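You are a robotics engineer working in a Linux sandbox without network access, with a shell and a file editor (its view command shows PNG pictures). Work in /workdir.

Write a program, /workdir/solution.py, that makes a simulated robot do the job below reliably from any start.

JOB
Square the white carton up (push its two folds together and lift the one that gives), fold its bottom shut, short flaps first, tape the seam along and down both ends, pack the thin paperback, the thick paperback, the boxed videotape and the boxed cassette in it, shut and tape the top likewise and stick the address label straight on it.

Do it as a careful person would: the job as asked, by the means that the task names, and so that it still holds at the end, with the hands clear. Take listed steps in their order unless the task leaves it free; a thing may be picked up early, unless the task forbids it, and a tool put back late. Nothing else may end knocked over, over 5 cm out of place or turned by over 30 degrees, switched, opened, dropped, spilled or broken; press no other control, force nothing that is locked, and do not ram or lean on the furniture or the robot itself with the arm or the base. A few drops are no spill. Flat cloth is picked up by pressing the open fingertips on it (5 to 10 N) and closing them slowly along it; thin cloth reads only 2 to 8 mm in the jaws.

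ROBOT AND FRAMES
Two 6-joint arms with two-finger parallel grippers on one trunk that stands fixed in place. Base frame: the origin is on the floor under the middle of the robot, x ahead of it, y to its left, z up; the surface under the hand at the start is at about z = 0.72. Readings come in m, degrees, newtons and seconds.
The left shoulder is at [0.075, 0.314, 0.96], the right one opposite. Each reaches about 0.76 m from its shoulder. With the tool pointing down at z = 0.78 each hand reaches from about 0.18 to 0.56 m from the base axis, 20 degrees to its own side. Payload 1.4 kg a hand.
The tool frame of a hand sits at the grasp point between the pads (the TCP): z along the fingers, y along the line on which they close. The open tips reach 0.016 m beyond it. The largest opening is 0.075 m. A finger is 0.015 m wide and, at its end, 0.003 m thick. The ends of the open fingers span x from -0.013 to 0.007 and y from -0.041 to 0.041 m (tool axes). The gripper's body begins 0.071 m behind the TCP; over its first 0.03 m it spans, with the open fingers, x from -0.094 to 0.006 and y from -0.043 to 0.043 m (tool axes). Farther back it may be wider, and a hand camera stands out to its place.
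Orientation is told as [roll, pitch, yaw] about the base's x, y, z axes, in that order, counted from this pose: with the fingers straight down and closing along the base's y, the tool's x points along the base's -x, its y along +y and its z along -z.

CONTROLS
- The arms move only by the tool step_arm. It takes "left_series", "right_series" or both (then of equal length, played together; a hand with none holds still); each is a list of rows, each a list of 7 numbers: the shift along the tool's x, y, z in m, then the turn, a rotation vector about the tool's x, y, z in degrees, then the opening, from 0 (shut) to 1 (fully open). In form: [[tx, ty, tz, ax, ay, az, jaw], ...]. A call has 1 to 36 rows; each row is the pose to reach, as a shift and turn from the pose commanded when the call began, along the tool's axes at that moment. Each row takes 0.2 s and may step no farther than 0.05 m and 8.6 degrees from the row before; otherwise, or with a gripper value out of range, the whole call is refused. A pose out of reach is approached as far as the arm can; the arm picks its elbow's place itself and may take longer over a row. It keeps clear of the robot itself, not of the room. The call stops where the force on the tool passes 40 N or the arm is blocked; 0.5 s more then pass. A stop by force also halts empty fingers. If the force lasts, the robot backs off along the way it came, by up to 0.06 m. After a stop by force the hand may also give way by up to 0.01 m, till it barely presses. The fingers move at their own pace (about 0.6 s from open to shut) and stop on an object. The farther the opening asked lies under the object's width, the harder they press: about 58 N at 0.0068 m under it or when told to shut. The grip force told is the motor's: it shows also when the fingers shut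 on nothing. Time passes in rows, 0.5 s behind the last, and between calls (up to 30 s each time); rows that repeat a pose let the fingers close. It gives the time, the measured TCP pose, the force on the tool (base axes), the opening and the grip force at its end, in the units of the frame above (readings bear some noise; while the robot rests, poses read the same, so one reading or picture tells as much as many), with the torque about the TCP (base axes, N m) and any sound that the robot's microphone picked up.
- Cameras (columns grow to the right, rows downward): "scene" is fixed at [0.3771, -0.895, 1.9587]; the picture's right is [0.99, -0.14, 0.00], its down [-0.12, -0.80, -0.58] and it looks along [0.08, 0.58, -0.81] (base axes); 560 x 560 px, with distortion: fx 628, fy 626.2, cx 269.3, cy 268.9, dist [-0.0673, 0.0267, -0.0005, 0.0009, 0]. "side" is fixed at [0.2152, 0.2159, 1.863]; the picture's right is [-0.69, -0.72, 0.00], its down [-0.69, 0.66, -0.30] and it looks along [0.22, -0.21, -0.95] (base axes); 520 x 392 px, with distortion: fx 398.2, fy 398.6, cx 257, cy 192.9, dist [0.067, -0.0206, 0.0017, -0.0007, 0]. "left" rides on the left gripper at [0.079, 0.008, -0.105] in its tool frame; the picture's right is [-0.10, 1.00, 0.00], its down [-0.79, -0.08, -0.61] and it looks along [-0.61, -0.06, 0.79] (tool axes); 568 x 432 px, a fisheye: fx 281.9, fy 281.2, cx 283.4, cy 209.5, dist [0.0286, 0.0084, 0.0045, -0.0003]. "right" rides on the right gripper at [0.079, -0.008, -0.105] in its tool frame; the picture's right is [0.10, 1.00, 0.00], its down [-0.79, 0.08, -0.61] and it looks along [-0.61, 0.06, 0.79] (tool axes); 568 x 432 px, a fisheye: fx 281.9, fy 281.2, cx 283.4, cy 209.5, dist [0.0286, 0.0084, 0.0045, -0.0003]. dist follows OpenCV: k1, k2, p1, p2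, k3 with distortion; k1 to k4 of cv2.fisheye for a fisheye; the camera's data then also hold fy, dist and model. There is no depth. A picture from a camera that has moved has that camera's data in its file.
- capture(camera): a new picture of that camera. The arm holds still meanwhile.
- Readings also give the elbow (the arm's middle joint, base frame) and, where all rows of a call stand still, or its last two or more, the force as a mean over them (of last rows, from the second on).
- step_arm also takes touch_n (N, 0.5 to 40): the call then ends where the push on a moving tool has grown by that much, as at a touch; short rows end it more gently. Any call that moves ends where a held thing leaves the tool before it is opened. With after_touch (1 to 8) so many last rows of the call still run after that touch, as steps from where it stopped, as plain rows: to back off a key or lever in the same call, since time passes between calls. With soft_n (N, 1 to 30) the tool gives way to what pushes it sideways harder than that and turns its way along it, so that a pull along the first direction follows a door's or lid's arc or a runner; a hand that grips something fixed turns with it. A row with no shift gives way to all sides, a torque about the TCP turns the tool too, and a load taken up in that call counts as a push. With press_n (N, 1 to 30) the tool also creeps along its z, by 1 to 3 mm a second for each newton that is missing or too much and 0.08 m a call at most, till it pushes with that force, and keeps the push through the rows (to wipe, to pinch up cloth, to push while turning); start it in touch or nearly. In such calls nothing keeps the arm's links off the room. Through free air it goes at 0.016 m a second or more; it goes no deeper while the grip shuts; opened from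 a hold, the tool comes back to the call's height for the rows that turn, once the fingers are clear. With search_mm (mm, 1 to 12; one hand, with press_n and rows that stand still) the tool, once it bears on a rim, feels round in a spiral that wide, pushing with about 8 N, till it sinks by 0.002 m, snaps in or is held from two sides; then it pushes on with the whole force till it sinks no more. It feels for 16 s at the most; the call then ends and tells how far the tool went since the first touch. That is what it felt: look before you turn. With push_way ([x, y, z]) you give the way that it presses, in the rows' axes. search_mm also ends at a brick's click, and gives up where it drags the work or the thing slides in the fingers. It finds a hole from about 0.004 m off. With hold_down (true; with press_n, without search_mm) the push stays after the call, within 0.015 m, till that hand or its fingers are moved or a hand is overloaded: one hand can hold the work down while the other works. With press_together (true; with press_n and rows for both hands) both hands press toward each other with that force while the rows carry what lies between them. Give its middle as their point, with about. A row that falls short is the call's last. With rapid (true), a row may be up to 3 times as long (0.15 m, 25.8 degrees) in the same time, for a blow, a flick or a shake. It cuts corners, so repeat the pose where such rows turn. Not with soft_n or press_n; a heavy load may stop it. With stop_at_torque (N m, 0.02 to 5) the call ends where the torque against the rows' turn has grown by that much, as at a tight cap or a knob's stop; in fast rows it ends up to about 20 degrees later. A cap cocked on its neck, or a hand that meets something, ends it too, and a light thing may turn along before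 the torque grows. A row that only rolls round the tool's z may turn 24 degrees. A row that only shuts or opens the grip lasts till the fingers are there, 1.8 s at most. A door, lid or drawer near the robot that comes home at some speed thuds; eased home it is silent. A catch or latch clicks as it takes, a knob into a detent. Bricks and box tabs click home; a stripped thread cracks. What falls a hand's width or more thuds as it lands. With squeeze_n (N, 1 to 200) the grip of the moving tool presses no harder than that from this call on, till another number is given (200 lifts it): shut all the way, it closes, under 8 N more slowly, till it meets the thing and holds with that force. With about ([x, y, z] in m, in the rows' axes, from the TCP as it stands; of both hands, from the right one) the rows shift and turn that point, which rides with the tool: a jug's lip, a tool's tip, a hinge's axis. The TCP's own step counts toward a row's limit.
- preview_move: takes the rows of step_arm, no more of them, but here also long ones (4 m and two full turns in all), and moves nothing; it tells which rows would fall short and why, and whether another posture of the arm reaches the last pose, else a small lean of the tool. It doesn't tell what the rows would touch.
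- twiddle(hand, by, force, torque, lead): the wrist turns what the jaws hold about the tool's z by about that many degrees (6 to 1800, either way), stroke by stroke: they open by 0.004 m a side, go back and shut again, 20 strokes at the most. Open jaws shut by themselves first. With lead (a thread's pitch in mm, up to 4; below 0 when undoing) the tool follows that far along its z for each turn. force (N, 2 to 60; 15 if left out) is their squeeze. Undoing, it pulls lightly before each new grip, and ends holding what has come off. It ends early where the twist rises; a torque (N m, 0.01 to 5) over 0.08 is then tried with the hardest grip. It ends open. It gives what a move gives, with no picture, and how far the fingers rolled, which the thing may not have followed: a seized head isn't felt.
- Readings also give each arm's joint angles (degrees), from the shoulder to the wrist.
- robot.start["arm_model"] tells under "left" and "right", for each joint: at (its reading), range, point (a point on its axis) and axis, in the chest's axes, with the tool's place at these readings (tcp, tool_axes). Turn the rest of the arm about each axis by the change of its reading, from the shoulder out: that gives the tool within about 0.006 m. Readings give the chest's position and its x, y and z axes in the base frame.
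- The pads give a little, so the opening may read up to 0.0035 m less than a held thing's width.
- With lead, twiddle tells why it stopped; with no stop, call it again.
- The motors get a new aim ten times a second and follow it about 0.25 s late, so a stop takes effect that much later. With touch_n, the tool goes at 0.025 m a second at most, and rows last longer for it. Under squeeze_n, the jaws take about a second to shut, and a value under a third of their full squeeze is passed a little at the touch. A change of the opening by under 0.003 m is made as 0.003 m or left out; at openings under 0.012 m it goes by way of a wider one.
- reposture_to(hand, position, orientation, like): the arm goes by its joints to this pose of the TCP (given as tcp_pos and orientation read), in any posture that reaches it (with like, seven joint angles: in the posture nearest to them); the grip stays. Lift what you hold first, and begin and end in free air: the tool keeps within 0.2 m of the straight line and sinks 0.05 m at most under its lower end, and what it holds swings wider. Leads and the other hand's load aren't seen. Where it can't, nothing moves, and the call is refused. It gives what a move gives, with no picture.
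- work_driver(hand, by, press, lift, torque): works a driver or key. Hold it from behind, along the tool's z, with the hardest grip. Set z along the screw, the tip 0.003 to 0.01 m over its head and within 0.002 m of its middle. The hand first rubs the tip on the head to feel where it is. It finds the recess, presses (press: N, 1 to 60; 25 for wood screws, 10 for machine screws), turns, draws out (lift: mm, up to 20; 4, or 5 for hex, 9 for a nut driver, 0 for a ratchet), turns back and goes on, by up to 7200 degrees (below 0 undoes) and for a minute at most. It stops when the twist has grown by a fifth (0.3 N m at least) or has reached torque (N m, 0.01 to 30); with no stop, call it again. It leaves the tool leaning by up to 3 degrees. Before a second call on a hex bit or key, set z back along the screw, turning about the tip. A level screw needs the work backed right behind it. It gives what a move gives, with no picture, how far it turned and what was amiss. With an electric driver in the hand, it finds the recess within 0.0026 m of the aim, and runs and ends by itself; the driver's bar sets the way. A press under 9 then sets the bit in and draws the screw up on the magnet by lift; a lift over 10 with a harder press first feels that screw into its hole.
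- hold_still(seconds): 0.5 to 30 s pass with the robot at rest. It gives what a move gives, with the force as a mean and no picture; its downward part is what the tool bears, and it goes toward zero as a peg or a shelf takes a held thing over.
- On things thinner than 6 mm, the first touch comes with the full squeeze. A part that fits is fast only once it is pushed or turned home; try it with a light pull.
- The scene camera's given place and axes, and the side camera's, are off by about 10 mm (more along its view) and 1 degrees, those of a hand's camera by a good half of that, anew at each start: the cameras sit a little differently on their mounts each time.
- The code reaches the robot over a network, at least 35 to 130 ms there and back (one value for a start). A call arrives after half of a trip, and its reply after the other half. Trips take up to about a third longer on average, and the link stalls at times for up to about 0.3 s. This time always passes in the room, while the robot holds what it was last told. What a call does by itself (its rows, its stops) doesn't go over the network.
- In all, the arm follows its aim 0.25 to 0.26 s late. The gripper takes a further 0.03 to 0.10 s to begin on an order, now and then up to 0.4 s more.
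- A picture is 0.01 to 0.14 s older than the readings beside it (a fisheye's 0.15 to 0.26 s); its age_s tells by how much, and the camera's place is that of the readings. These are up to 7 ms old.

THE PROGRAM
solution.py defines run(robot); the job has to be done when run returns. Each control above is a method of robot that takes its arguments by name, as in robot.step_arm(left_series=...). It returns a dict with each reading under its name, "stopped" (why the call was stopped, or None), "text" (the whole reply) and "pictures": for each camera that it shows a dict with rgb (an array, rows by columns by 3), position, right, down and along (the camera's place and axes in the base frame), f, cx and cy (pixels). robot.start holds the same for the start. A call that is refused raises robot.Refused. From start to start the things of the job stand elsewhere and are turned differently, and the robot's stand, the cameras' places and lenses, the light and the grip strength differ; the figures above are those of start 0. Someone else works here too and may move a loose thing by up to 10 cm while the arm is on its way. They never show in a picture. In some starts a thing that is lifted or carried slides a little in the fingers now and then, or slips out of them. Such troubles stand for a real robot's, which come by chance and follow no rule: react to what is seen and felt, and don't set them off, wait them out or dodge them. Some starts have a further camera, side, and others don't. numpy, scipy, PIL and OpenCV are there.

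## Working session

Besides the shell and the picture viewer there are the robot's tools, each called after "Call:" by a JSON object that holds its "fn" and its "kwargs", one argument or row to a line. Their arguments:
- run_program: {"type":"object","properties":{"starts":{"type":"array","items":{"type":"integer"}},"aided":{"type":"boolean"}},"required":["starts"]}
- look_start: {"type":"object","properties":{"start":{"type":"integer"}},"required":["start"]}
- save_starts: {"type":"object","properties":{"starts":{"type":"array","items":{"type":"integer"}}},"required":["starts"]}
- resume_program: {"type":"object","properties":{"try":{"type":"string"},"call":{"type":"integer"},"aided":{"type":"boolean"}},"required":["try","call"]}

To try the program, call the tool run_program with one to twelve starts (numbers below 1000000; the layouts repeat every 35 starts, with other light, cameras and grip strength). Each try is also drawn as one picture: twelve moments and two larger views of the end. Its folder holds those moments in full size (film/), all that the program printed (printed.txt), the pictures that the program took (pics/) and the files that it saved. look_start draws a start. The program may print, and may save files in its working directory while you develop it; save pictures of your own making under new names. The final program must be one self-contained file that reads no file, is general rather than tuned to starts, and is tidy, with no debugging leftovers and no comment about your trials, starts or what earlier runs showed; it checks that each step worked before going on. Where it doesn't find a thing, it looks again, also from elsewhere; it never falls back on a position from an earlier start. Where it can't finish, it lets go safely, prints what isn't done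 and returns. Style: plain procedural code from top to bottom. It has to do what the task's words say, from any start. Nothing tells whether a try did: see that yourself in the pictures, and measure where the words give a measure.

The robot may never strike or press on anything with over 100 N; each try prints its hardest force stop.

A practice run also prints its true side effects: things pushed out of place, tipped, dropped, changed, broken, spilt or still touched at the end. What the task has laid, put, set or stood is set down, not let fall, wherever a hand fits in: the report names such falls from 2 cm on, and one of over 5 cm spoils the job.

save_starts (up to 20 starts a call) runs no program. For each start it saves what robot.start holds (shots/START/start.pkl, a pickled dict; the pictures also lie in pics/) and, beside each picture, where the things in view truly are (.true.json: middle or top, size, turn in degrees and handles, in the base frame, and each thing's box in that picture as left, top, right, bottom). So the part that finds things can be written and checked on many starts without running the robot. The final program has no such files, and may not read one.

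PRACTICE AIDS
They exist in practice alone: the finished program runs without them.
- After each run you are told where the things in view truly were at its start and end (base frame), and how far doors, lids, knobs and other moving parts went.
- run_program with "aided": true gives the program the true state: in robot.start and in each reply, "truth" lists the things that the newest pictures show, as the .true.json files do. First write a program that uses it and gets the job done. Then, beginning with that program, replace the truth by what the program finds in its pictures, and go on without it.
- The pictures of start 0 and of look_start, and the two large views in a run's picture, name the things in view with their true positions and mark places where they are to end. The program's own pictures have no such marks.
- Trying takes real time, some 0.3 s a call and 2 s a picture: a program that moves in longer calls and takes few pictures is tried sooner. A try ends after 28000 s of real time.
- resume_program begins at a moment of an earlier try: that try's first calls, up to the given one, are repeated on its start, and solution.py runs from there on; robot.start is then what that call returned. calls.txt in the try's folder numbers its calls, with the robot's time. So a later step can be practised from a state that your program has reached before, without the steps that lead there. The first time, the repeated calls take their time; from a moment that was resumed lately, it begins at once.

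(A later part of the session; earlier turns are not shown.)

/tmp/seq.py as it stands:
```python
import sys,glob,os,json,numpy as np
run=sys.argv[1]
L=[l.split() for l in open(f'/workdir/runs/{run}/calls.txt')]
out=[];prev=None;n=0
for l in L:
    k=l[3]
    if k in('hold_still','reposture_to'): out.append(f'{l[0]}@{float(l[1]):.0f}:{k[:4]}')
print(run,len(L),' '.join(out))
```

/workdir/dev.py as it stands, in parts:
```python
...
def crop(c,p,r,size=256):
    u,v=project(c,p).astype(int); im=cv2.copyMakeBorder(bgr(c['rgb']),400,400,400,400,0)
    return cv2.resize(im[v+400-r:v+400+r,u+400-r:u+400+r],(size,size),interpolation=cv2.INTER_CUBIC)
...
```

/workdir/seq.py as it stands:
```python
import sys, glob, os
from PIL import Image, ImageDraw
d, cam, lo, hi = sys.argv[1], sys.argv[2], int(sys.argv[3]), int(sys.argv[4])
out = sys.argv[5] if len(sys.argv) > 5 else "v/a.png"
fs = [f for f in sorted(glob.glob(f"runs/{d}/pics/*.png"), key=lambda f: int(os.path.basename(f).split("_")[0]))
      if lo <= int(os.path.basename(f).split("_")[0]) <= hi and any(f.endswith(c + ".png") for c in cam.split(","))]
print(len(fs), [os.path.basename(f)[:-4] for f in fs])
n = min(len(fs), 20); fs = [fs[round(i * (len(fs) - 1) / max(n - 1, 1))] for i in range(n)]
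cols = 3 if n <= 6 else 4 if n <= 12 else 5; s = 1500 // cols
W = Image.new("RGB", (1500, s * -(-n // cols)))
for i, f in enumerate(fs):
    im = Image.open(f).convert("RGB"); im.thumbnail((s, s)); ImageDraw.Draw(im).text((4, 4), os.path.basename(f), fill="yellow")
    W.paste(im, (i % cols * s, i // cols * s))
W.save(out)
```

View /workdir/v/s1.png

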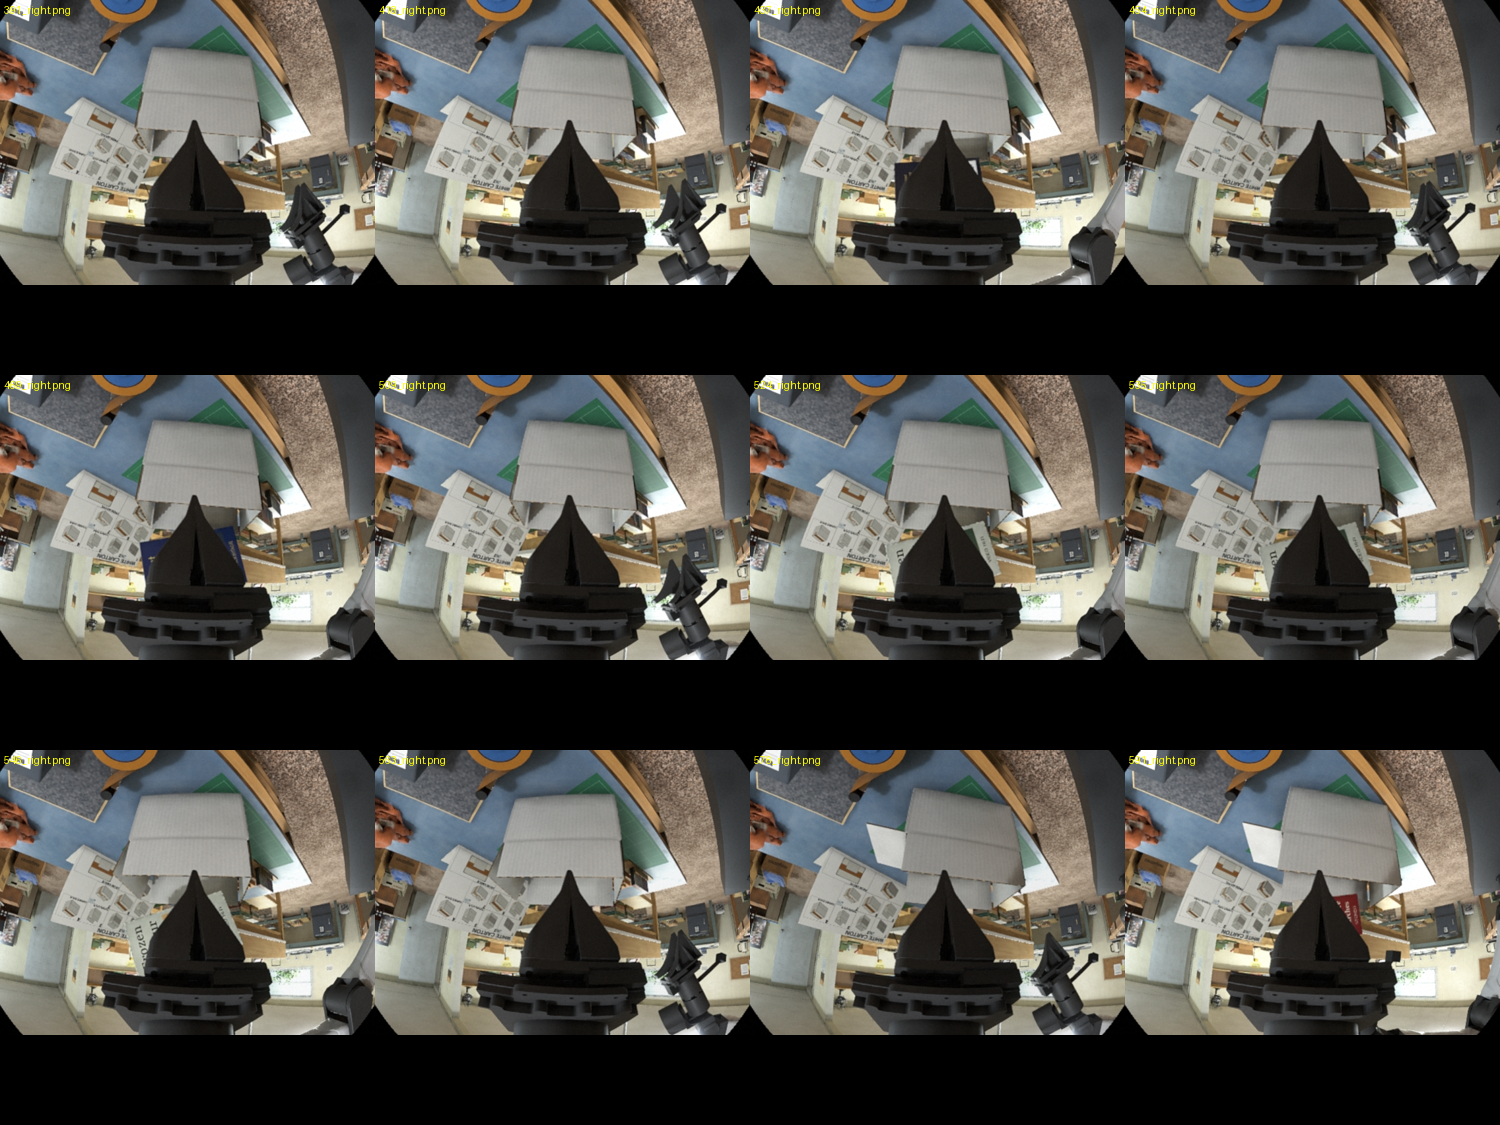

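```bash
cd /workdir && python3 seq.py 141_start224 scene,side,left 522 580 v/s1.png; cat src/pack.py
```

```text
20 ['522_scene', '523_side', '525_left', '533_scene', '534_side', '536_left', '544_scene', '545_side', '547_left', '560_scene', '561_side', '562_left', '566_scene', '567_side', '573_scene', '574_side', '575_left', '578_scene', '579_side', '580_left']


# ---------------------------------------------------------------- taking items from the rack

def item_balls(name):
    """Points round both faces of an item, from its middle."""
    ring = np.array([(x, y, z) for x in (-1, -0.5, 0, 0.5, 1) for y in (-1, 1) for z in (-1, -0.33, 0.33, 1) if 1 in (abs(x), abs(z))])
    return ring * ITEMS[name]["size"] / 2


def item_grip(name, lean, from_end, depth=None):
    """The left hand's pose in an item's frame: on its spine, leaning toward its far end."""
    length, _, height = ITEMS[name]["size"]
    R = axes((-sind(lean), 0, -cosd(lean)), x=EX)
    return vec(from_end - length / 2, 0, height / 2 - (depth or ITEMS[name]["depth"])) - R @ FINGER_END, R


def holding(pose, grip, jaw=0.0):
    return pose[0] + pose[1] @ grip[0], pose[1] @ grip[1], jaw


def held_pose(grip):
    R = S["left"]["R"] @ grip[1].T
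    return S["left"]["p"] - R @ grip[0], R


def raised(pose, lift):
    return pose[0] + lift * EZ, pose[1]


def in_rack(name, rack, side=0):
    item = ITEMS[name]
    return beside(rack, 0, item["slot"], RACK_FLOOR - TABLE + item["size"][2] / 2), rot(EZ, rack[1] + side)


def best_grip(name, racks, grips):
    """The side and the grip that suit an item at these places of the rack, and the degrees of room that they leave the joints."""
    def room(side, grip):
        return min(solve("left", *holding(raised(in_rack(name, rack, side), z), grip)[:2])[1] for rack in racks for z in (0, 0.03))
    return max(((side, grip, min(10.0, float(room(side, grip)))) for grip in grips for side in (0, 180)), key=lambda choice: choice[2])


def packing_grip(name, rack):
    return best_grip(name, [rack], [item_grip(name, lean, from_end) for lean, from_end in ((33, 0.028), (36, 0.025), (40, 0.021))])


def see_rack():
    """Finds the rack anew by the items that are still in it."""
    for _ in range(3):
        old = S["rack"]
        middle = np.mean([in_rack(name, old)[0] for name in S["racked"]], 0)
        cams = [view("left", middle + 0.03 * EZ, 0, 0.28)] + pictures()
        put_rack(spot_of("rack", cams, old[0], 0.12, old[1], 45, ["left"]))
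        if np.linalg.norm(S["rack"][0] - old[0]) < 0.04:
            break


def grip_item(name, side, grip, wary=True):
    """Grips an item in the rack, and gives the hand's pose in its frame; None if the item isn't there."""
    thick, hand, rack, pose = ITEMS[name]["size"][1], S["left"], S["rack"], in_rack(name, S["rack"], side)
    jaw = (thick + 0.028) / 0.075
    travel("left", holding((pose[0] + pose[1] @ vec(0.02, 0, 0.07), pose[1]), grip, jaw), rest=1)
    cams = pictures("left")
    if wary and has_moved("rack", rack, cams, 1.15):
        return None
    if (name, side) in S.setdefault("spines", {}):
        (at, _), likeness = recognise(cams[-1], name, S["spines"][name, side], [(pose[0], pose[1] @ rot(EZ, a)) for a in (-2, 0, 2)], 25)
        log("   along", name, np.round(1000 * (at - pose[0]) @ pose[1]), likeness)
        pose = pose[0] + (likeness > 0.55) * ((at - pose[0]) @ pose[1][:, 0]) * pose[1][:, 0], pose[1]
    else:
        S["spines"][name, side] = lettering(cams[-1], name, pose)
    go(left=[holding(raised(pose, z), grip, jaw) for z in (0.055, 0.042)], step=0.015, rest=1)
    log("   above", np.round(1000 * (pose[1].T @ (hand["p"] - pose[0]) - grip[0])))
    lack = (hand["aim"][0] - hand["p"]) * vec(0.8, 0.8, 0)
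    go(left=[holding(raised((pose[0] + lack, pose[1]), z), grip, jaw) for z in (0.036, 0.025, 0.015, 0.008, 0.004)], step=0.015, rest=1)
    log("   down", np.round(1000 * (pose[1].T @ (hand["p"] - pose[0]) - grip[0])), hand["force"])
    if hand["p"][2] - holding(pose, grip)[0][2] < 0.012:
        settle(times=6, left=holding(pose, grip, jaw))
        go(left=(None, None, 0), rest=2, squeeze_n=200)
        log("   gripped", name, hand["width"], np.round(1000 * (pose[1].T @ (hand["p"] - pose[0]) - grip[0])), np.round(rotvec(pose[1].T @ hand["R"] @ grip[1].T)))
        if abs(hand["width"] - thick + 0.001) < 0.003:
            return (hand["p"] - pose[0]) @ pose[1] * vec(1, 0, 1), axes(hand["R"][:, 2] @ pose[1] * vec(1, 0, 1), x=EX)
    go(left=[(None, None, jaw)] * 2 + [holding(raised(pose, 0.07), grip, jaw)])
    return None


def place_for_rack(names, home):
    """The place nearest to its own at which the rack offers these items to the left hand."""
    things = obstacles("table", "rack", *ITEMS)
    for size, turn, pull in sorted((abs(pull) / 0.05 + (turn / 20) ** 2, turn, pull) for turn in range(-20, 21, 5) for pull in np.arange(-12, 13) / 100):
        spot = beside(home, 0, pull), home[1] + turn
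        corners = np.array([(*beside(spot, x, y, 0.02), 0) for x in (-0.1, 0, 0.1) for y in (-0.1, 0, 0.1)])
        if all(packing_grip(name, spot)[2] > (7 if size else 3) for name in names) and (size == 0 or gap(corners, things) > 0.01):
            return spot
    return home


def move_rack(to, wary):
    """Drags the rack by the videotape."""
    name, start = "boxed videotape", S["rack"]
    side, grip, _ = best_grip(name, [start, to], [item_grip(name, lean, 0.095, 0.033) for lean in (15, 25, 5, 35, -5)])
    grip = grip_item(name, side, grip, wary)
    if grip:
        first, last = held_pose(grip), in_rack(name, to, side)
        across = last[1][:, 1] * ((last[0] - first[0]) @ last[1][:, 1])
        force, twist, n = 5 * across / max(np.linalg.norm(across), 0.01), 0.0, 2 + int(np.linalg.norm(across) / 0.015)
        for k in range(1, n + 4):
            at, R = blend(first, last, min(1.0, k / n))
            go(left=leaning("left", holding((at + 0.005 * EZ, rot(EZ, twist) @ R), grip), force, at - 0.04 * EZ), step=0.008, turn=3, rest=1)
            now = held_pose(grip)
            lack, lag = (at - now[0]) @ R[:, 1], rotvec(R @ now[1].T)[2]
            force, twist = R[:, 1] * np.clip(force @ R[:, 1] + 200 * lack, -16, 16), np.clip(twist + 0.7 * lag, -14, 14)
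            log("   drag", np.round(1000 * (at - now[0]) @ R), np.round(rotvec(R @ now[1].T) @ R), np.round(force, 1), twist, S["left"]["width"])
            if k >= n and abs(lack) < 0.004 and abs(lag) < 3:
                break
        pose = vec(*now[0][:2], first[0][2]), rot(EZ, heading(now[1][:, 0]))
        go(left=[holding(pose, grip, jaw) for jaw in (0, 0, 0.62, 0.62, 0.62)] + [holding(raised(pose, 0.07), grip, 0.62)], step=0.015)
        put_rack(to)
        S["rack moved"] = True
    see_rack()
    ti("moved"); log(S["rack"], to)


def offer(names):
    """Brings the rack to where these items can be taken, as near to its own place as can be."""
    put_rack(S["rack"])
    see_rack()
    for k in range(4):
        if not S.get("rack moved"):
            S["rack's place"] = S["rack"]
        to = place_for_rack(names, S["rack's place"])
        near = np.linalg.norm(to[0] - S["rack"][0]) < 0.025 and abs(wrapped(to[1] - S["rack"][1])) < 12
        if near and all(packing_grip(name, S["rack"])[2] > 3 for name in names):
            return
        move_rack(to, k == 0)


def hold_item(name, grip):
    """Notes the left hand's pose in the frame of the item that it holds."""
    points = (item_balls(name) - grip[0]) @ grip[1]
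    S["left"].update(load=[np.c_[points, np.zeros(len(points))]], weight=(ITEMS[name]["weight"], -grip[0] @ grip[1]), grip=grip)


def see_item(name):
    """Notes how far the held item has slid and tipped in the fingers, by its spine in the hand's camera."""
    cam, (at, R), tip, hand = unmasked(look("left")), held_pose(S["left"]["grip"]), finger_now("left"), S["left"]
    same = recognise(cam, name, S["held spine"], [(at, R)], 1)[1]
    log("   in hand", same)
    if same < 0.7:
        poses = [(tip + R @ (rot(EY, pitch) @ ((at - tip) @ R) + z * EZ), R @ rot(EY, pitch)) for pitch in range(-6, 33, 2) for z in np.arange(-8, 3) / 500]
        pose, likeness = recognise(cam, name, S["held spine"], poses, 15)
        log("   slid", likeness, np.round(1000 * (pose[0] - at) @ R), np.round(rotvec(R.T @ pose[1])))
        if likeness > max(0.5, same + 0.15):
            hold_item(name, ((hand["p"] - pose[0]) @ pose[1], pose[1].T @ hand["R"]))


# ---------------------------------------------------------------- packing

OVER_FLAPS = HIGH + FLAP + 0.014


def in_carton(name, d, m, lift, pitch=0.0, tilt=0.0):
    """An item's pose with its lowest corner that far over the carton's floor."""
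    R = rot(EX, tilt) @ rot(EY, pitch)
    return rim_at(d, m, CARD - HIGH + lift + np.abs(R[2]) @ ITEMS[name]["size"] / 2), S["carton"]["R"] @ R


def lead(poses, step=0.015):
    """Leads the held item through poses, and gives what it then lacks; that is added to later poses."""
    (shift, turn), grip = S["trim"], S["left"]["grip"]
    go(left=[holding((at + shift, turned(turn) @ R), grip) for at, R in poses], step=step, turn=5, rest=1)
    at, R = held_pose(grip)
    S["trim"] = np.clip(shift + 0.6 * (poses[-1][0] - at), -0.015, 0.015), np.clip(turn + 0.6 * rotvec(poses[-1][1] @ R.T), -5, 5)
    Rc = S["carton"]["R"]
    log("   L", S["robot"].n, "want", np.round(1000 * (poses[-1][0] - rim_at(0, 0, CARD - HIGH)) @ Rc), "err", np.round(1000 * (at - poses[-1][0]) @ Rc), np.round(rotvec(R @ poses[-1][1].T) @ Rc, 1), "F", np.round(S["left"]["force"] @ Rc), "w", S["left"]["width"])
    return poses[-1][0] - at


def take_item(name):
    """Lifts an item out of the rack."""
    put_rack(S["rack"])
    for k, nudge in enumerate((0, 0, 0.006, -0.006, 0, 0)):
        side, (at, R), _ = packing_grip(name, S["rack"])
        grip = grip_item(name, side, (at + nudge * EY, R), k != 1)
        if grip:
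            break
        see_rack()
    else:
        raise Trouble(f"the {name} is not gripped")
    pose = held_pose(grip)
    S["held spine"] = lettering(unmasked(look("left")), name, pose)
    hold_item(name, grip)
    S["slot"] = pose
    del S["room"][name]
    back = unit((S["left"]["shoulder"] - pose[0]) * vec(1, 1, 0)) @ pose[1][:, 0] * pose[1][:, 0]
    go(left=[holding(raised(pose, 0.04), grip), holding((pose[0] + 0.15 * EZ + 0.05 * back, pose[1]), grip)], step=0.02, rest=1)
    see_item(name)


def return_item():
    """Stands an item that is still held back in the rack."""
    if S["left"]["load"]:
        travel("left", holding(raised(S["slot"], 0.15), S["left"]["grip"]))
        for lift in (0.035, 0.0):
            reach_to("left", holding(raised(S["slot"], lift), S["left"]["grip"]))
        let_go("left", 0.65, 0.08 * EZ)


def way_down(name, m, lifts, nudge=0.0):
    """Poses of the held item over the carton's floor, at which it and the hand keep equally clear of both ends."""
    (length, _, height), (at, R) = ITEMS[name]["size"], S["left"]["grip"]
    balls = np.vstack([hand_balls(0.3), WRIST])
    x, _, z = (at + balls[:, :3] @ R.T).T
    low = z + height / 2 < HIGH + 0.055
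    d = nudge - (min(-length / 2, (x - balls[:, 3])[low].min()) + max(length / 2, (x + balls[:, 3])[low].max())) / 2
    pitch = 47 - heading(-R[::-2, 2])
    return [in_carton(name, np.interp(z, (0.09, OVER_FLAPS), (d, d / 2)), m, z, np.interp(z, (0.06, OVER_FLAPS), (0, pitch)), ITEMS[name]["lane"][4]) for z in lifts]


def pack_next():
    """Stands the next item in the carton beside the others, and shoves them up to the far wall with it."""
    name, hand = S["racked"][0], S["left"]
    first, last, low, end, _ = ITEMS[name]["lane"]
    return_item()
    if len(S["racked"]) % 2 == 0:
        offer(S["racked"][:2])
    bring(WORK, 0.02, 7)
    take_item(name)
    for nudge in (0, -0.006, 0.006, 0):
        for _ in range(3):
            travel("left", holding(way_down(name, first, [OVER_FLAPS])[0], hand["grip"]), rest=1)
            if watch("right"):
                break
        see_item(name)
        check("over"); ti("over", [name], 1); log("      held", np.round(1000 * (held_pose(hand["grip"])[0] - rim_at(0, 0, CARD - HIGH)) @ S["carton"]["R"]), round(rotvec(S["carton"]["R"].T @ held_pose(hand["grip"])[1])[1])); mark("over")
        S["trim"] = np.zeros(3), np.zeros(3)
        lead(way_down(name, first, [OVER_FLAPS], nudge))
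        if all(lead(way_down(name, first, lifts, nudge))[2] > -0.016 for lifts in ([0.16], [0.12], [0.09], [0.06], [low])):
            break
        height = (held_pose(hand["grip"])[0] - rim_at(0, 0, CARD - HIGH))[2] - ITEMS[name]["size"][2] / 2
        go(left=[holding(pose, hand["grip"]) for pose in way_down(name, first, np.linspace(height, OVER_FLAPS, 6), nudge)], step=0.015)
    else:
        raise Trouble(f"the {name} doesn't go into the carton")
    lead(way_down(name, last, (low, max(end, 0.006)), nudge), 0.006)
    lead(way_down(name, last, [end], nudge), 0.006)
    jaw = (ITEMS[name]["size"][1] + 0.01) / 0.075
    let_go("left", jaw)
    S["racked"].remove(name)
    go(left=[holding(pose, hand["grip"], jaw) for pose in way_down(name, last, (0.03, 0.06), nudge) + way_down(name, last / 2, (0.11, 0.16))], step=0.015)
    snap(); ti("off", [n for n in ITEMS if n not in S["racked"]], 1)
```

View /workdir/v/s1.png

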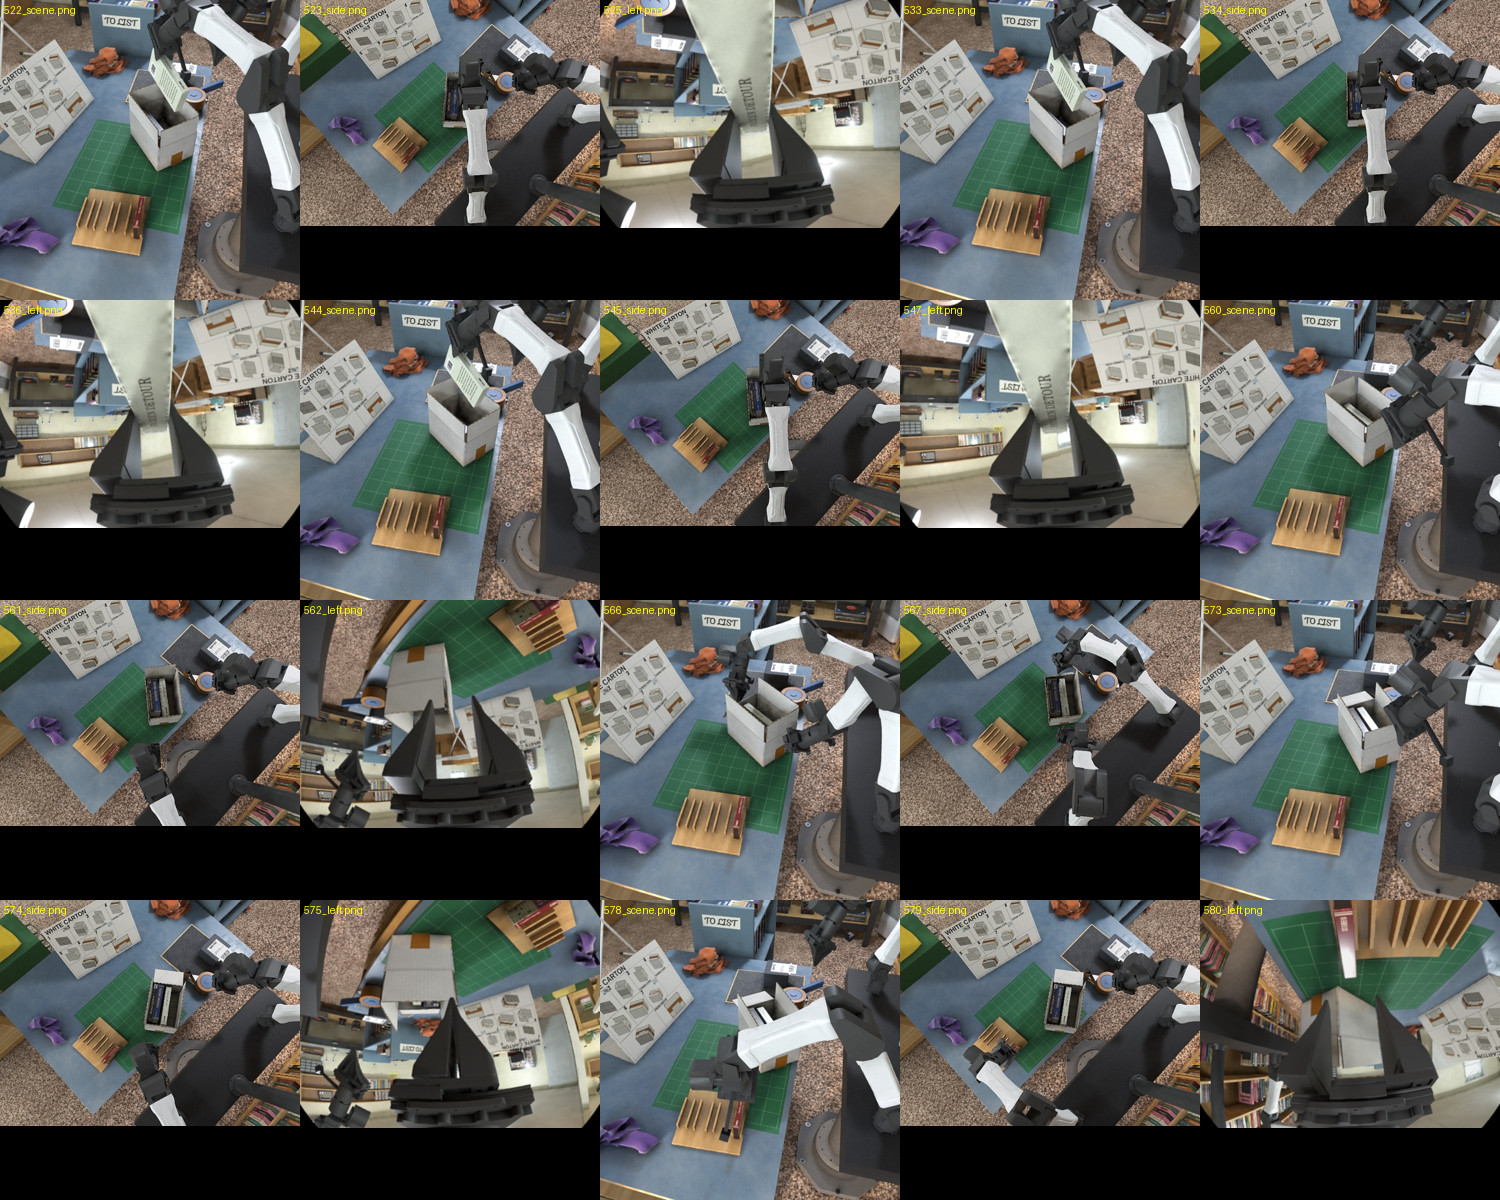

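```bash
cd /workdir && python3 - <<'EOF'
from PIL import Image, ImageDraw
d='runs/141_start224/pics/'
items=[('511_scene',(200,90,420,310)),('544_scene',(200,90,420,310)),('560_scene',(200,90,420,310)),('566_scene',(200,60,420,280)),
('512_side',(210,70,370,230)),('561_side',(210,70,370,230)),('567_side',(210,70,370,230)),('574_side',(210,70,370,230))]
W=Image.new('RGB',(1500,750))
for i,(n,b) in enumerate(items):
    im=Image.open(d+n+'.png').convert('RGB').crop(b).resize((375,375),Image.LANCZOS); ImageDraw.Draw(im).text((4,4),n,fill='yellow'); W.paste(im,(i%4*375,i//4*375))
W.save('v/s1.png')
EOF
awk '$1>=500 && $1<=553' runs/141_start224/calls.txt | awk '{printf "%s:%s:%s ", $1,$2,substr($4,1,4)}'; cat src/carton.py src/stand.py
```

```text
500:773.4:step 501:775.0:step 502:776.3:step 503:777.9:step 504:781.4:step 505:782.4:step 506:782.4:capt 507:782.5:capt 508:782.5:capt 509:783.0:capt 510:785.5:step 511:787.2:step 512:788.8:step 513:790.2:step 514:791.6:step 515:795.0:step 516:796.0:step 517:796.1:capt 518:796.2:capt 519:796.2:capt 520:796.7:capt 521:799.0:step 522:800.8:step 523:802.3:step 524:803.7:step 525:805.1:step 526:806.7:step 527:808.6:step 528:809.8:step 529:811.4:step 530:815.0:step 531:819.0:step 532:819.8:step 533:819.9:capt 534:819.9:capt 535:820.0:capt 536:820.0:capt 537:828.7:step 538:834.8:step 539:834.8:capt 540:834.9:capt 541:837.8:step 542:840.8:step 543:842.4:step 544:846.5:step 545:851.9:step 546:851.9:capt 547:852.0:capt 548:852.1:capt 549:852.1:capt 550:858.2:step 551:858.3:capt 552:858.4:capt 553:858.4:capt 

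# ---------------------------------------------------------------- the carton

LONG, WIDE, HIGH, FLAP, CARD = 0.22, 0.15, 0.126, 0.075, 0.0035


def carton(at, R, shear=90.0, flaps=None):
    """A carton's state. R's columns run along the seam, across it and out of the end that is worked on.
    Walls and flaps 0 and 2 are the short ones; flaps[0] are at that end; a flap is shut at 90 degrees."""
    return dict(at=np.array(at, float), R=R, shear=shear, flaps=np.zeros((2, 4)) if flaps is None else np.array(flaps, float))


def lying(centre, yaw, shear):
    d = rot(EZ, yaw) @ EX
    return carton(vec(*centre[:2], TABLE + CARD + WIDE / 2 * sind(shear)), np.column_stack([d, EZ, np.cross(d, EZ)]), shear)


def wall(c, k):
    """The middle of a wall's inner face, and the directions along it and out of it."""
    d, m, u = c["R"].T
    slant = cosd(c["shear"]) * d + sind(c["shear"]) * m
    middle, along = ((LONG / 2 * d, slant), (WIDE / 2 * slant, -d), (-LONG / 2 * d, -slant), (-WIDE / 2 * slant, d))[k]
    return c["at"] + middle, along, np.cross(along, u)


def flap(c, k, angle, end=0):
    """The middle of a flap's hinge, and the directions along the hinge, up the flap and out of its outer face."""
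    middle, along, out = wall(c, k)
    u = c["R"][:, 2] * (1, -1)[end]
    hinge = middle + u * (HIGH / 2 - (CARD, 0)[k % 2])
    return hinge, along, cosd(angle) * u - sind(angle) * out, cosd(angle) * out + sind(angle) * u


def panels(c):
    """The four walls and the eight flaps as boxes."""
    boxes = []
    for k in range(4):
        middle, along, out = wall(c, k)
        boxes.append(box(middle + out * CARD / 2, ((WIDE, LONG)[k % 2], HIGH, CARD), np.column_stack([along, c["R"][:, 2], out])))
    for end, k in np.ndindex(2, 4):
        hinge, along, up, out = flap(c, k, c["flaps"][end, k], end)
        boxes.append(box(hinge + up * FLAP / 2 + out * CARD / 2, ((WIDE - 0.006, LONG)[k % 2], FLAP, CARD), np.column_stack([along, up, out])))
    return boxes


def rims(c):
    """Points round both faces of all panels."""
    t = np.linspace(-1, 1, 9)[:-1] + 0.125
    ring = np.r_[np.c_[t, -np.ones(8)], np.c_[np.ones(8), t], np.c_[-t, np.ones(8)], np.c_[-np.ones(8), -t]]
    ring = np.array([np.c_[ring, np.full(32, side)] for side in (-1, 1)])
    return np.concatenate([centre + (ring * half) @ R.T for centre, half, R in panels(c)])


def card_paint(cam):
    """How much the pixels of a picture look like white card, lit or in shade."""
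    if "card" not in cam:
        colour = np.log(cam["rgb"].astype(np.float32) + 8) - S[cam["name"]].get("cast", 0)
        r, g, b = np.float32(colour).transpose(2, 0, 1)
        tint = np.maximum(np.maximum(g, b) - r, r - b)
        cam["card"] = np.clip((0.42 - tint) / 0.34, 0, 1) * np.clip((np.minimum(r, b) - 3.9) / 1.2, 0, 1)
    return cam["card"]


def outline(cam, c):
    """Which rim points lie on the carton's outline in a picture, and the outline's outward normals there."""
    px = project(cam, rims(c)).reshape(-1, 4, 8, 2)
    along = np.gradient(px, axis=2)
    corners = px[:, :, :1] - along[:, :, :1] / 2
    mask = np.zeros(np.array(cam["hidden"].shape) * 2, np.uint8)
    for face in np.concatenate([corners, px], 2).reshape(len(px), -1, 2):
        cv2.fillPoly(mask, [np.int32(face * 32 + 8)], 1, shift=4)
    mask = cv2.morphologyEx(mask, cv2.MORPH_CLOSE, np.ones((9, 9), np.uint8))
    px, along = px.reshape(-1, 2), along.reshape(-1, 2)
    normal = along[:, ::-1] * vec(1, -1) / (np.linalg.norm(along, axis=1, keepdims=True) + 1e-9)
    probes = px[:, None] + normal[:, None] * vec(-5, -0.9, 0.9, 5)[:, None]
    inside = cv2.remap(mask, *np.float32(probes * 2 + 0.5).transpose(2, 0, 1), cv2.INTER_NEAREST) > 0
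    side = 1 * (inside[:, 1] & ~inside[:, 2:].any(1)) - 1 * (inside[:, 2] & ~inside[:, :2].any(1))
    which = np.flatnonzero((side != 0) & sample(cam, cam["hidden"], probes)[1].all(1))
    return which, normal[which] * side[which, None]


def varied(c, x):
    return carton(c["at"] + x[:3], turned(x[3:6]) @ c["R"], c["shear"] + x[6], c["flaps"] + x[7:].reshape(2, 4))


def fit_carton(cams, c, shift=0.02, turn=6.0, shear=3.0, flaps=(6.0, 2.0), tilt=0.3, rise=0.001, reaches=(24, 16, 10, 6, 4, 3)):
    """Moves a guess of the carton till its outline lies on the edges in the pictures; "seen" is the part that does."""
    if c["flaps"][1].min() > 45:
        c, shear = dict(c, shear=90.0), 0.15
    prior = np.r_[shift, shift, rise, tilt, tilt, turn, shear, (np.zeros((4, 2)) + flaps).T.ravel()]
    x, seen = np.zeros(15), 0.0
    for reach in reaches:
        now, found, offsets = varied(c, x), [], np.arange(-reach - 2, reach + 3)
        points = rims(now).reshape(-1, 3)
        for cam in cams:
            which, normal = outline(cam, now)
            if len(which):
                px = project(cam, points[which])
                values, clear = sample(cam, card_paint(cam), px[:, None] + normal[:, None] * offsets[:, None])
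                drop = (values[:, :-2] - values[:, 2:]) * (clear[:, :-2] & clear[:, 2:])
                best = 1 + (drop * np.exp(-0.7 * (offsets[1:-1] / reach) ** 2))[:, 1:-1].argmax(1)
                before, peak, after = (drop[np.arange(len(px)), best + i] for i in (-1, 0, 1))
                offset = offsets[best + 1] + np.clip((after - before) / (4 * peak - 2 * before - 2 * after + 1e-6), -1, 1)
                found.append((cam, which, normal, (px * normal).sum(1) + offset, peak > 0.12))
        if not found:
            break

        def errors(x):
            points = rims(varied(c, x)).reshape(-1, 3)
            return np.concatenate([np.where(edge, (project(cam, points[which]) * normal).sum(1) - there, 99)
                                   for cam, which, normal, there, edge in found])
        x = robust_step(errors, x, prior, 0.4 * reach)
        seen = float(np.mean(np.abs(errors(x)) < 1.5))
    return dict(varied(c, x), seen=seen)


def search_carton(cams, c):
    """The best fit of the carton from the places, up to a hand's length away, at which its rims lie most on white card."""
    points, steps = 0.94 * (rims(c)[:, ::5].reshape(-1, 3) - c["at"]), np.arange(-14, 15) / 100
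    shifts = (steps[:, None, None] * EX + steps[:, None] * EY).reshape(-1, 3)
    guesses = []
    for turn in range(-45, 46, 6):
        table = c["at"] + shifts[:, None] + points @ rot(EZ, turn).T
        samples = [sample(cam, np.minimum(card_paint(cam), 0.5), project(cam, table)) for cam in cams]
        white = sum(np.where(seen, values, 0.4).mean(1) for values, seen in samples)
        guesses.append((white.max(), dict(c, at=c["at"] + shifts[white.argmax()], R=rot(EZ, turn) @ c["R"])))
    fits = [fit_carton(cams, guess) for _, guess in sorted(guesses, key=lambda g: -g[0])[:3]]
    return max(fits, key=lambda fit: fit["seen"])


# ---------------------------------------------------------------- keeping track of the carton

WORK, TAPING, FACING = (0.44, -0.03, 130), (0.435, -0.04, 135), (0.41, -0.02, 86)


def apart(a, b, near, turn):
    """Whether two states of the carton differ by more than a distance or a turn."""
    return np.linalg.norm(a["at"] - b["at"]) > near or abs(wrapped(heading(a["R"][:, 0]) - heading(b["R"][:, 0]))) > turn


def best_fit(cams, guesses, **freedom):
    """The guess that fits the pictures best, near by or else farther off."""
    fits = [fit_carton(cams, guesses[0], **freedom)]
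    if fits[0]["seen"] < 0.65:
        fits += [search_carton(cams, guess) for guess in guesses]
    return max(fits, key=lambda fit: fit["seen"])


def watch(*hands, flaps=None):
    """Looks at the carton without moving, and tells whether it is where it was."""
    old = S["carton"]
    if flaps is not None:
        old["flaps"][0] = flaps
    cams = pictures(*hands)
    new, near = best_fit(cams, [old]), fit_carton(cams, old, shift=0.005, turn=2, reaches=(8, 6, 4, 3))
    if apart(new, near, 0.007, 3) and new["seen"] < near["seen"] + 0.1:
        new = near
    if new["seen"] > 0.5:
        put_carton(new)
    return new["seen"] > 0.4 and not apart(old, new, 0.014, 6)


def locate(*others):
    """Takes both hands aside and finds the carton, as it was last told or as one of the other guesses."""
    guesses = [S["carton"], *others]
    aside(*HANDS)
    cams = pictures(*HANDS)
    for sideways in (0, 25, -25, None):
        c = best_fit(cams, guesses, shift=0.03, turn=10, shear=6)
        if c["seen"] > 0.45:
            S["cams"] = cams
            return put_carton(c)
        if sideways is None:
            raise Trouble("the carton is not found")
        log("   locate again", c["seen"])
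        cams = []
        for h in HANDS:
            cams.append(view(h, guesses[0]["at"], sideways, 0.34))
            aside(h)
        cams += pictures()


def approach(**ways):
    """Takes hands to way points by the carton, and makes sure that it is still there."""
    for h, way in ways.items():
        travel(h, way)
    old = S["carton"]
    if not watch(*[h for h in HANDS if h not in ways]):
        raise Again("the carton was moved")
    put_carton(old)


# ---------------------------------------------------------------- standing the carton up

def upright(x, y, azimuth, like):
    """A carton like the given one, standing on the end that is not worked on."""
    below = FLAP if like["flaps"][1].max() < 45 else CARD
    return carton(vec(x, y, TABLE + below + HIGH / 2), rot(EZ, azimuth), like["shear"], like["flaps"])


def carton_balls(c):
    return np.c_[rims(c).reshape(-1, 3)[::3], np.zeros(256)]


def work_spot(c, wish=WORK):
    """The carton standing where both hands can work on it."""
    things = obstacles("table", "carton")

    def merit(x):
        return min(gap(carton_balls(upright(*x, c)), things), 0.025) - np.abs(x - wish) @ (0.3, 0.2, 0.002)
    return upright(*search(merit, [wish], (0.01, 0.015, 2), 40)[0], c)


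def stand_up():
    """Takes the lying carton by its upper long flap, carries it hanging, sets its far edge down and tips it over that edge."""
    locate()
    c = S["carton"]
    goal = work_spot(c)
    turn = wrapped(heading(-goal["R"][:, 0]) - heading(c["R"][:, 0]))
    foot = vec(0, -WIDE / 2 - CARD, TABLE - goal["at"][2])
    first, last = c["at"] + c["R"] @ foot, goal["at"] + goal["R"] @ (foot * vec(1, -1, 1))

    def posed(tilt, bend=0.0):
        s = min(1.0, tilt / 55)
        R = rot(EZ, turn * s * s) @ rot(c["R"][:, 0], -tilt) @ c["R"]
        edge = first + (last - first) * s * (2 - s) + np.interp(tilt, (0, 25, 55, 62), (0, 0.015, 0.012, 0.001)) * EZ
        return carton(edge - R @ foot, R, c["shear"], c["flaps"] + np.array([[0, -bend * (1 - s), 0, 0], [0] * 4]))

    def grip(x, tilt):
        now = posed(tilt, x[2])
        hinge, along, up, out = flap(now, 1, now["flaps"][0, 1])
        return hinge + 0.045 * up + x[0] * along + out * CARD / 2, axes(-cosd(x[1]) * up - sind(x[1]) * along, y=out), 0.0

    def before(x, back):
        p, R, _ = grip(x, 0)
        return p - 0.018 * R[:, 1] - back * R[:, 2], R, 1.0

    def merit(x):
        ways = [before(x, 0.07)] + [grip(x, tilt) for tilt in (0, 30, 55, 90)]
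        to_short_flaps = gap(arm_balls("left", *before(x, 0)), panels(c)[4:7:2])
        return min(ease("left", ways, "carton"), to_short_flaps - 0.008, 0.025) - np.abs(x - (0.03, 40, 28)) @ (0.1, 2e-4, 4e-4)
    x, room = search(merit, [(0.03, 40, 28), (0.01, 28, 28)], (0.015, 8, 4), 80)
    log("   stand", x, room, goal["at"], heading(goal["R"][:, 0]), min(gap(carton_balls(posed(t)), obstacles("table", "carton")) for t in range(0, 91, 6)))
    approach(left=before(x, 0.08))
    go(left=before(x, 0), right=(S["right"]["aim"][0] + vec(0, -0.17, 0.04),), step=0.015, rest=1)
    p, R, _ = grip(x, 0)
    go(left=[(p - share * 0.018 * R[:, 1], R, jaw) for share, jaw in ((0.6, 0.6), (0.3, 0.3), (0, 0.1), (0, 0))], rest=2, squeeze_n=200)
    log("   width", S["left"]["width"])
    if S["left"]["width"] < 0.001:
        raise Again("the carton's flap is not gripped")
    go(left=[grip(x, tilt) for tilt in (10, 20, 30, 40, 48, 55, 62, 70, 80, 90)], step=0.02, turn=5, rest=2)
    (p, R, _), jaw = grip(x, 90), min(1.0, S["left"]["width"] / 0.075 + 0.33)
    go(left=[(p, R, jaw - 0.2), (p, R, jaw), (p, R, jaw), (p - 0.08 * R[:, 2],)], step=0.02)
    put_carton(goal)
    locate(c)
    check("stood")
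    if S["carton"]["R"][2, 2] < 0.9:
        raise Again("the carton is not stood up")
```

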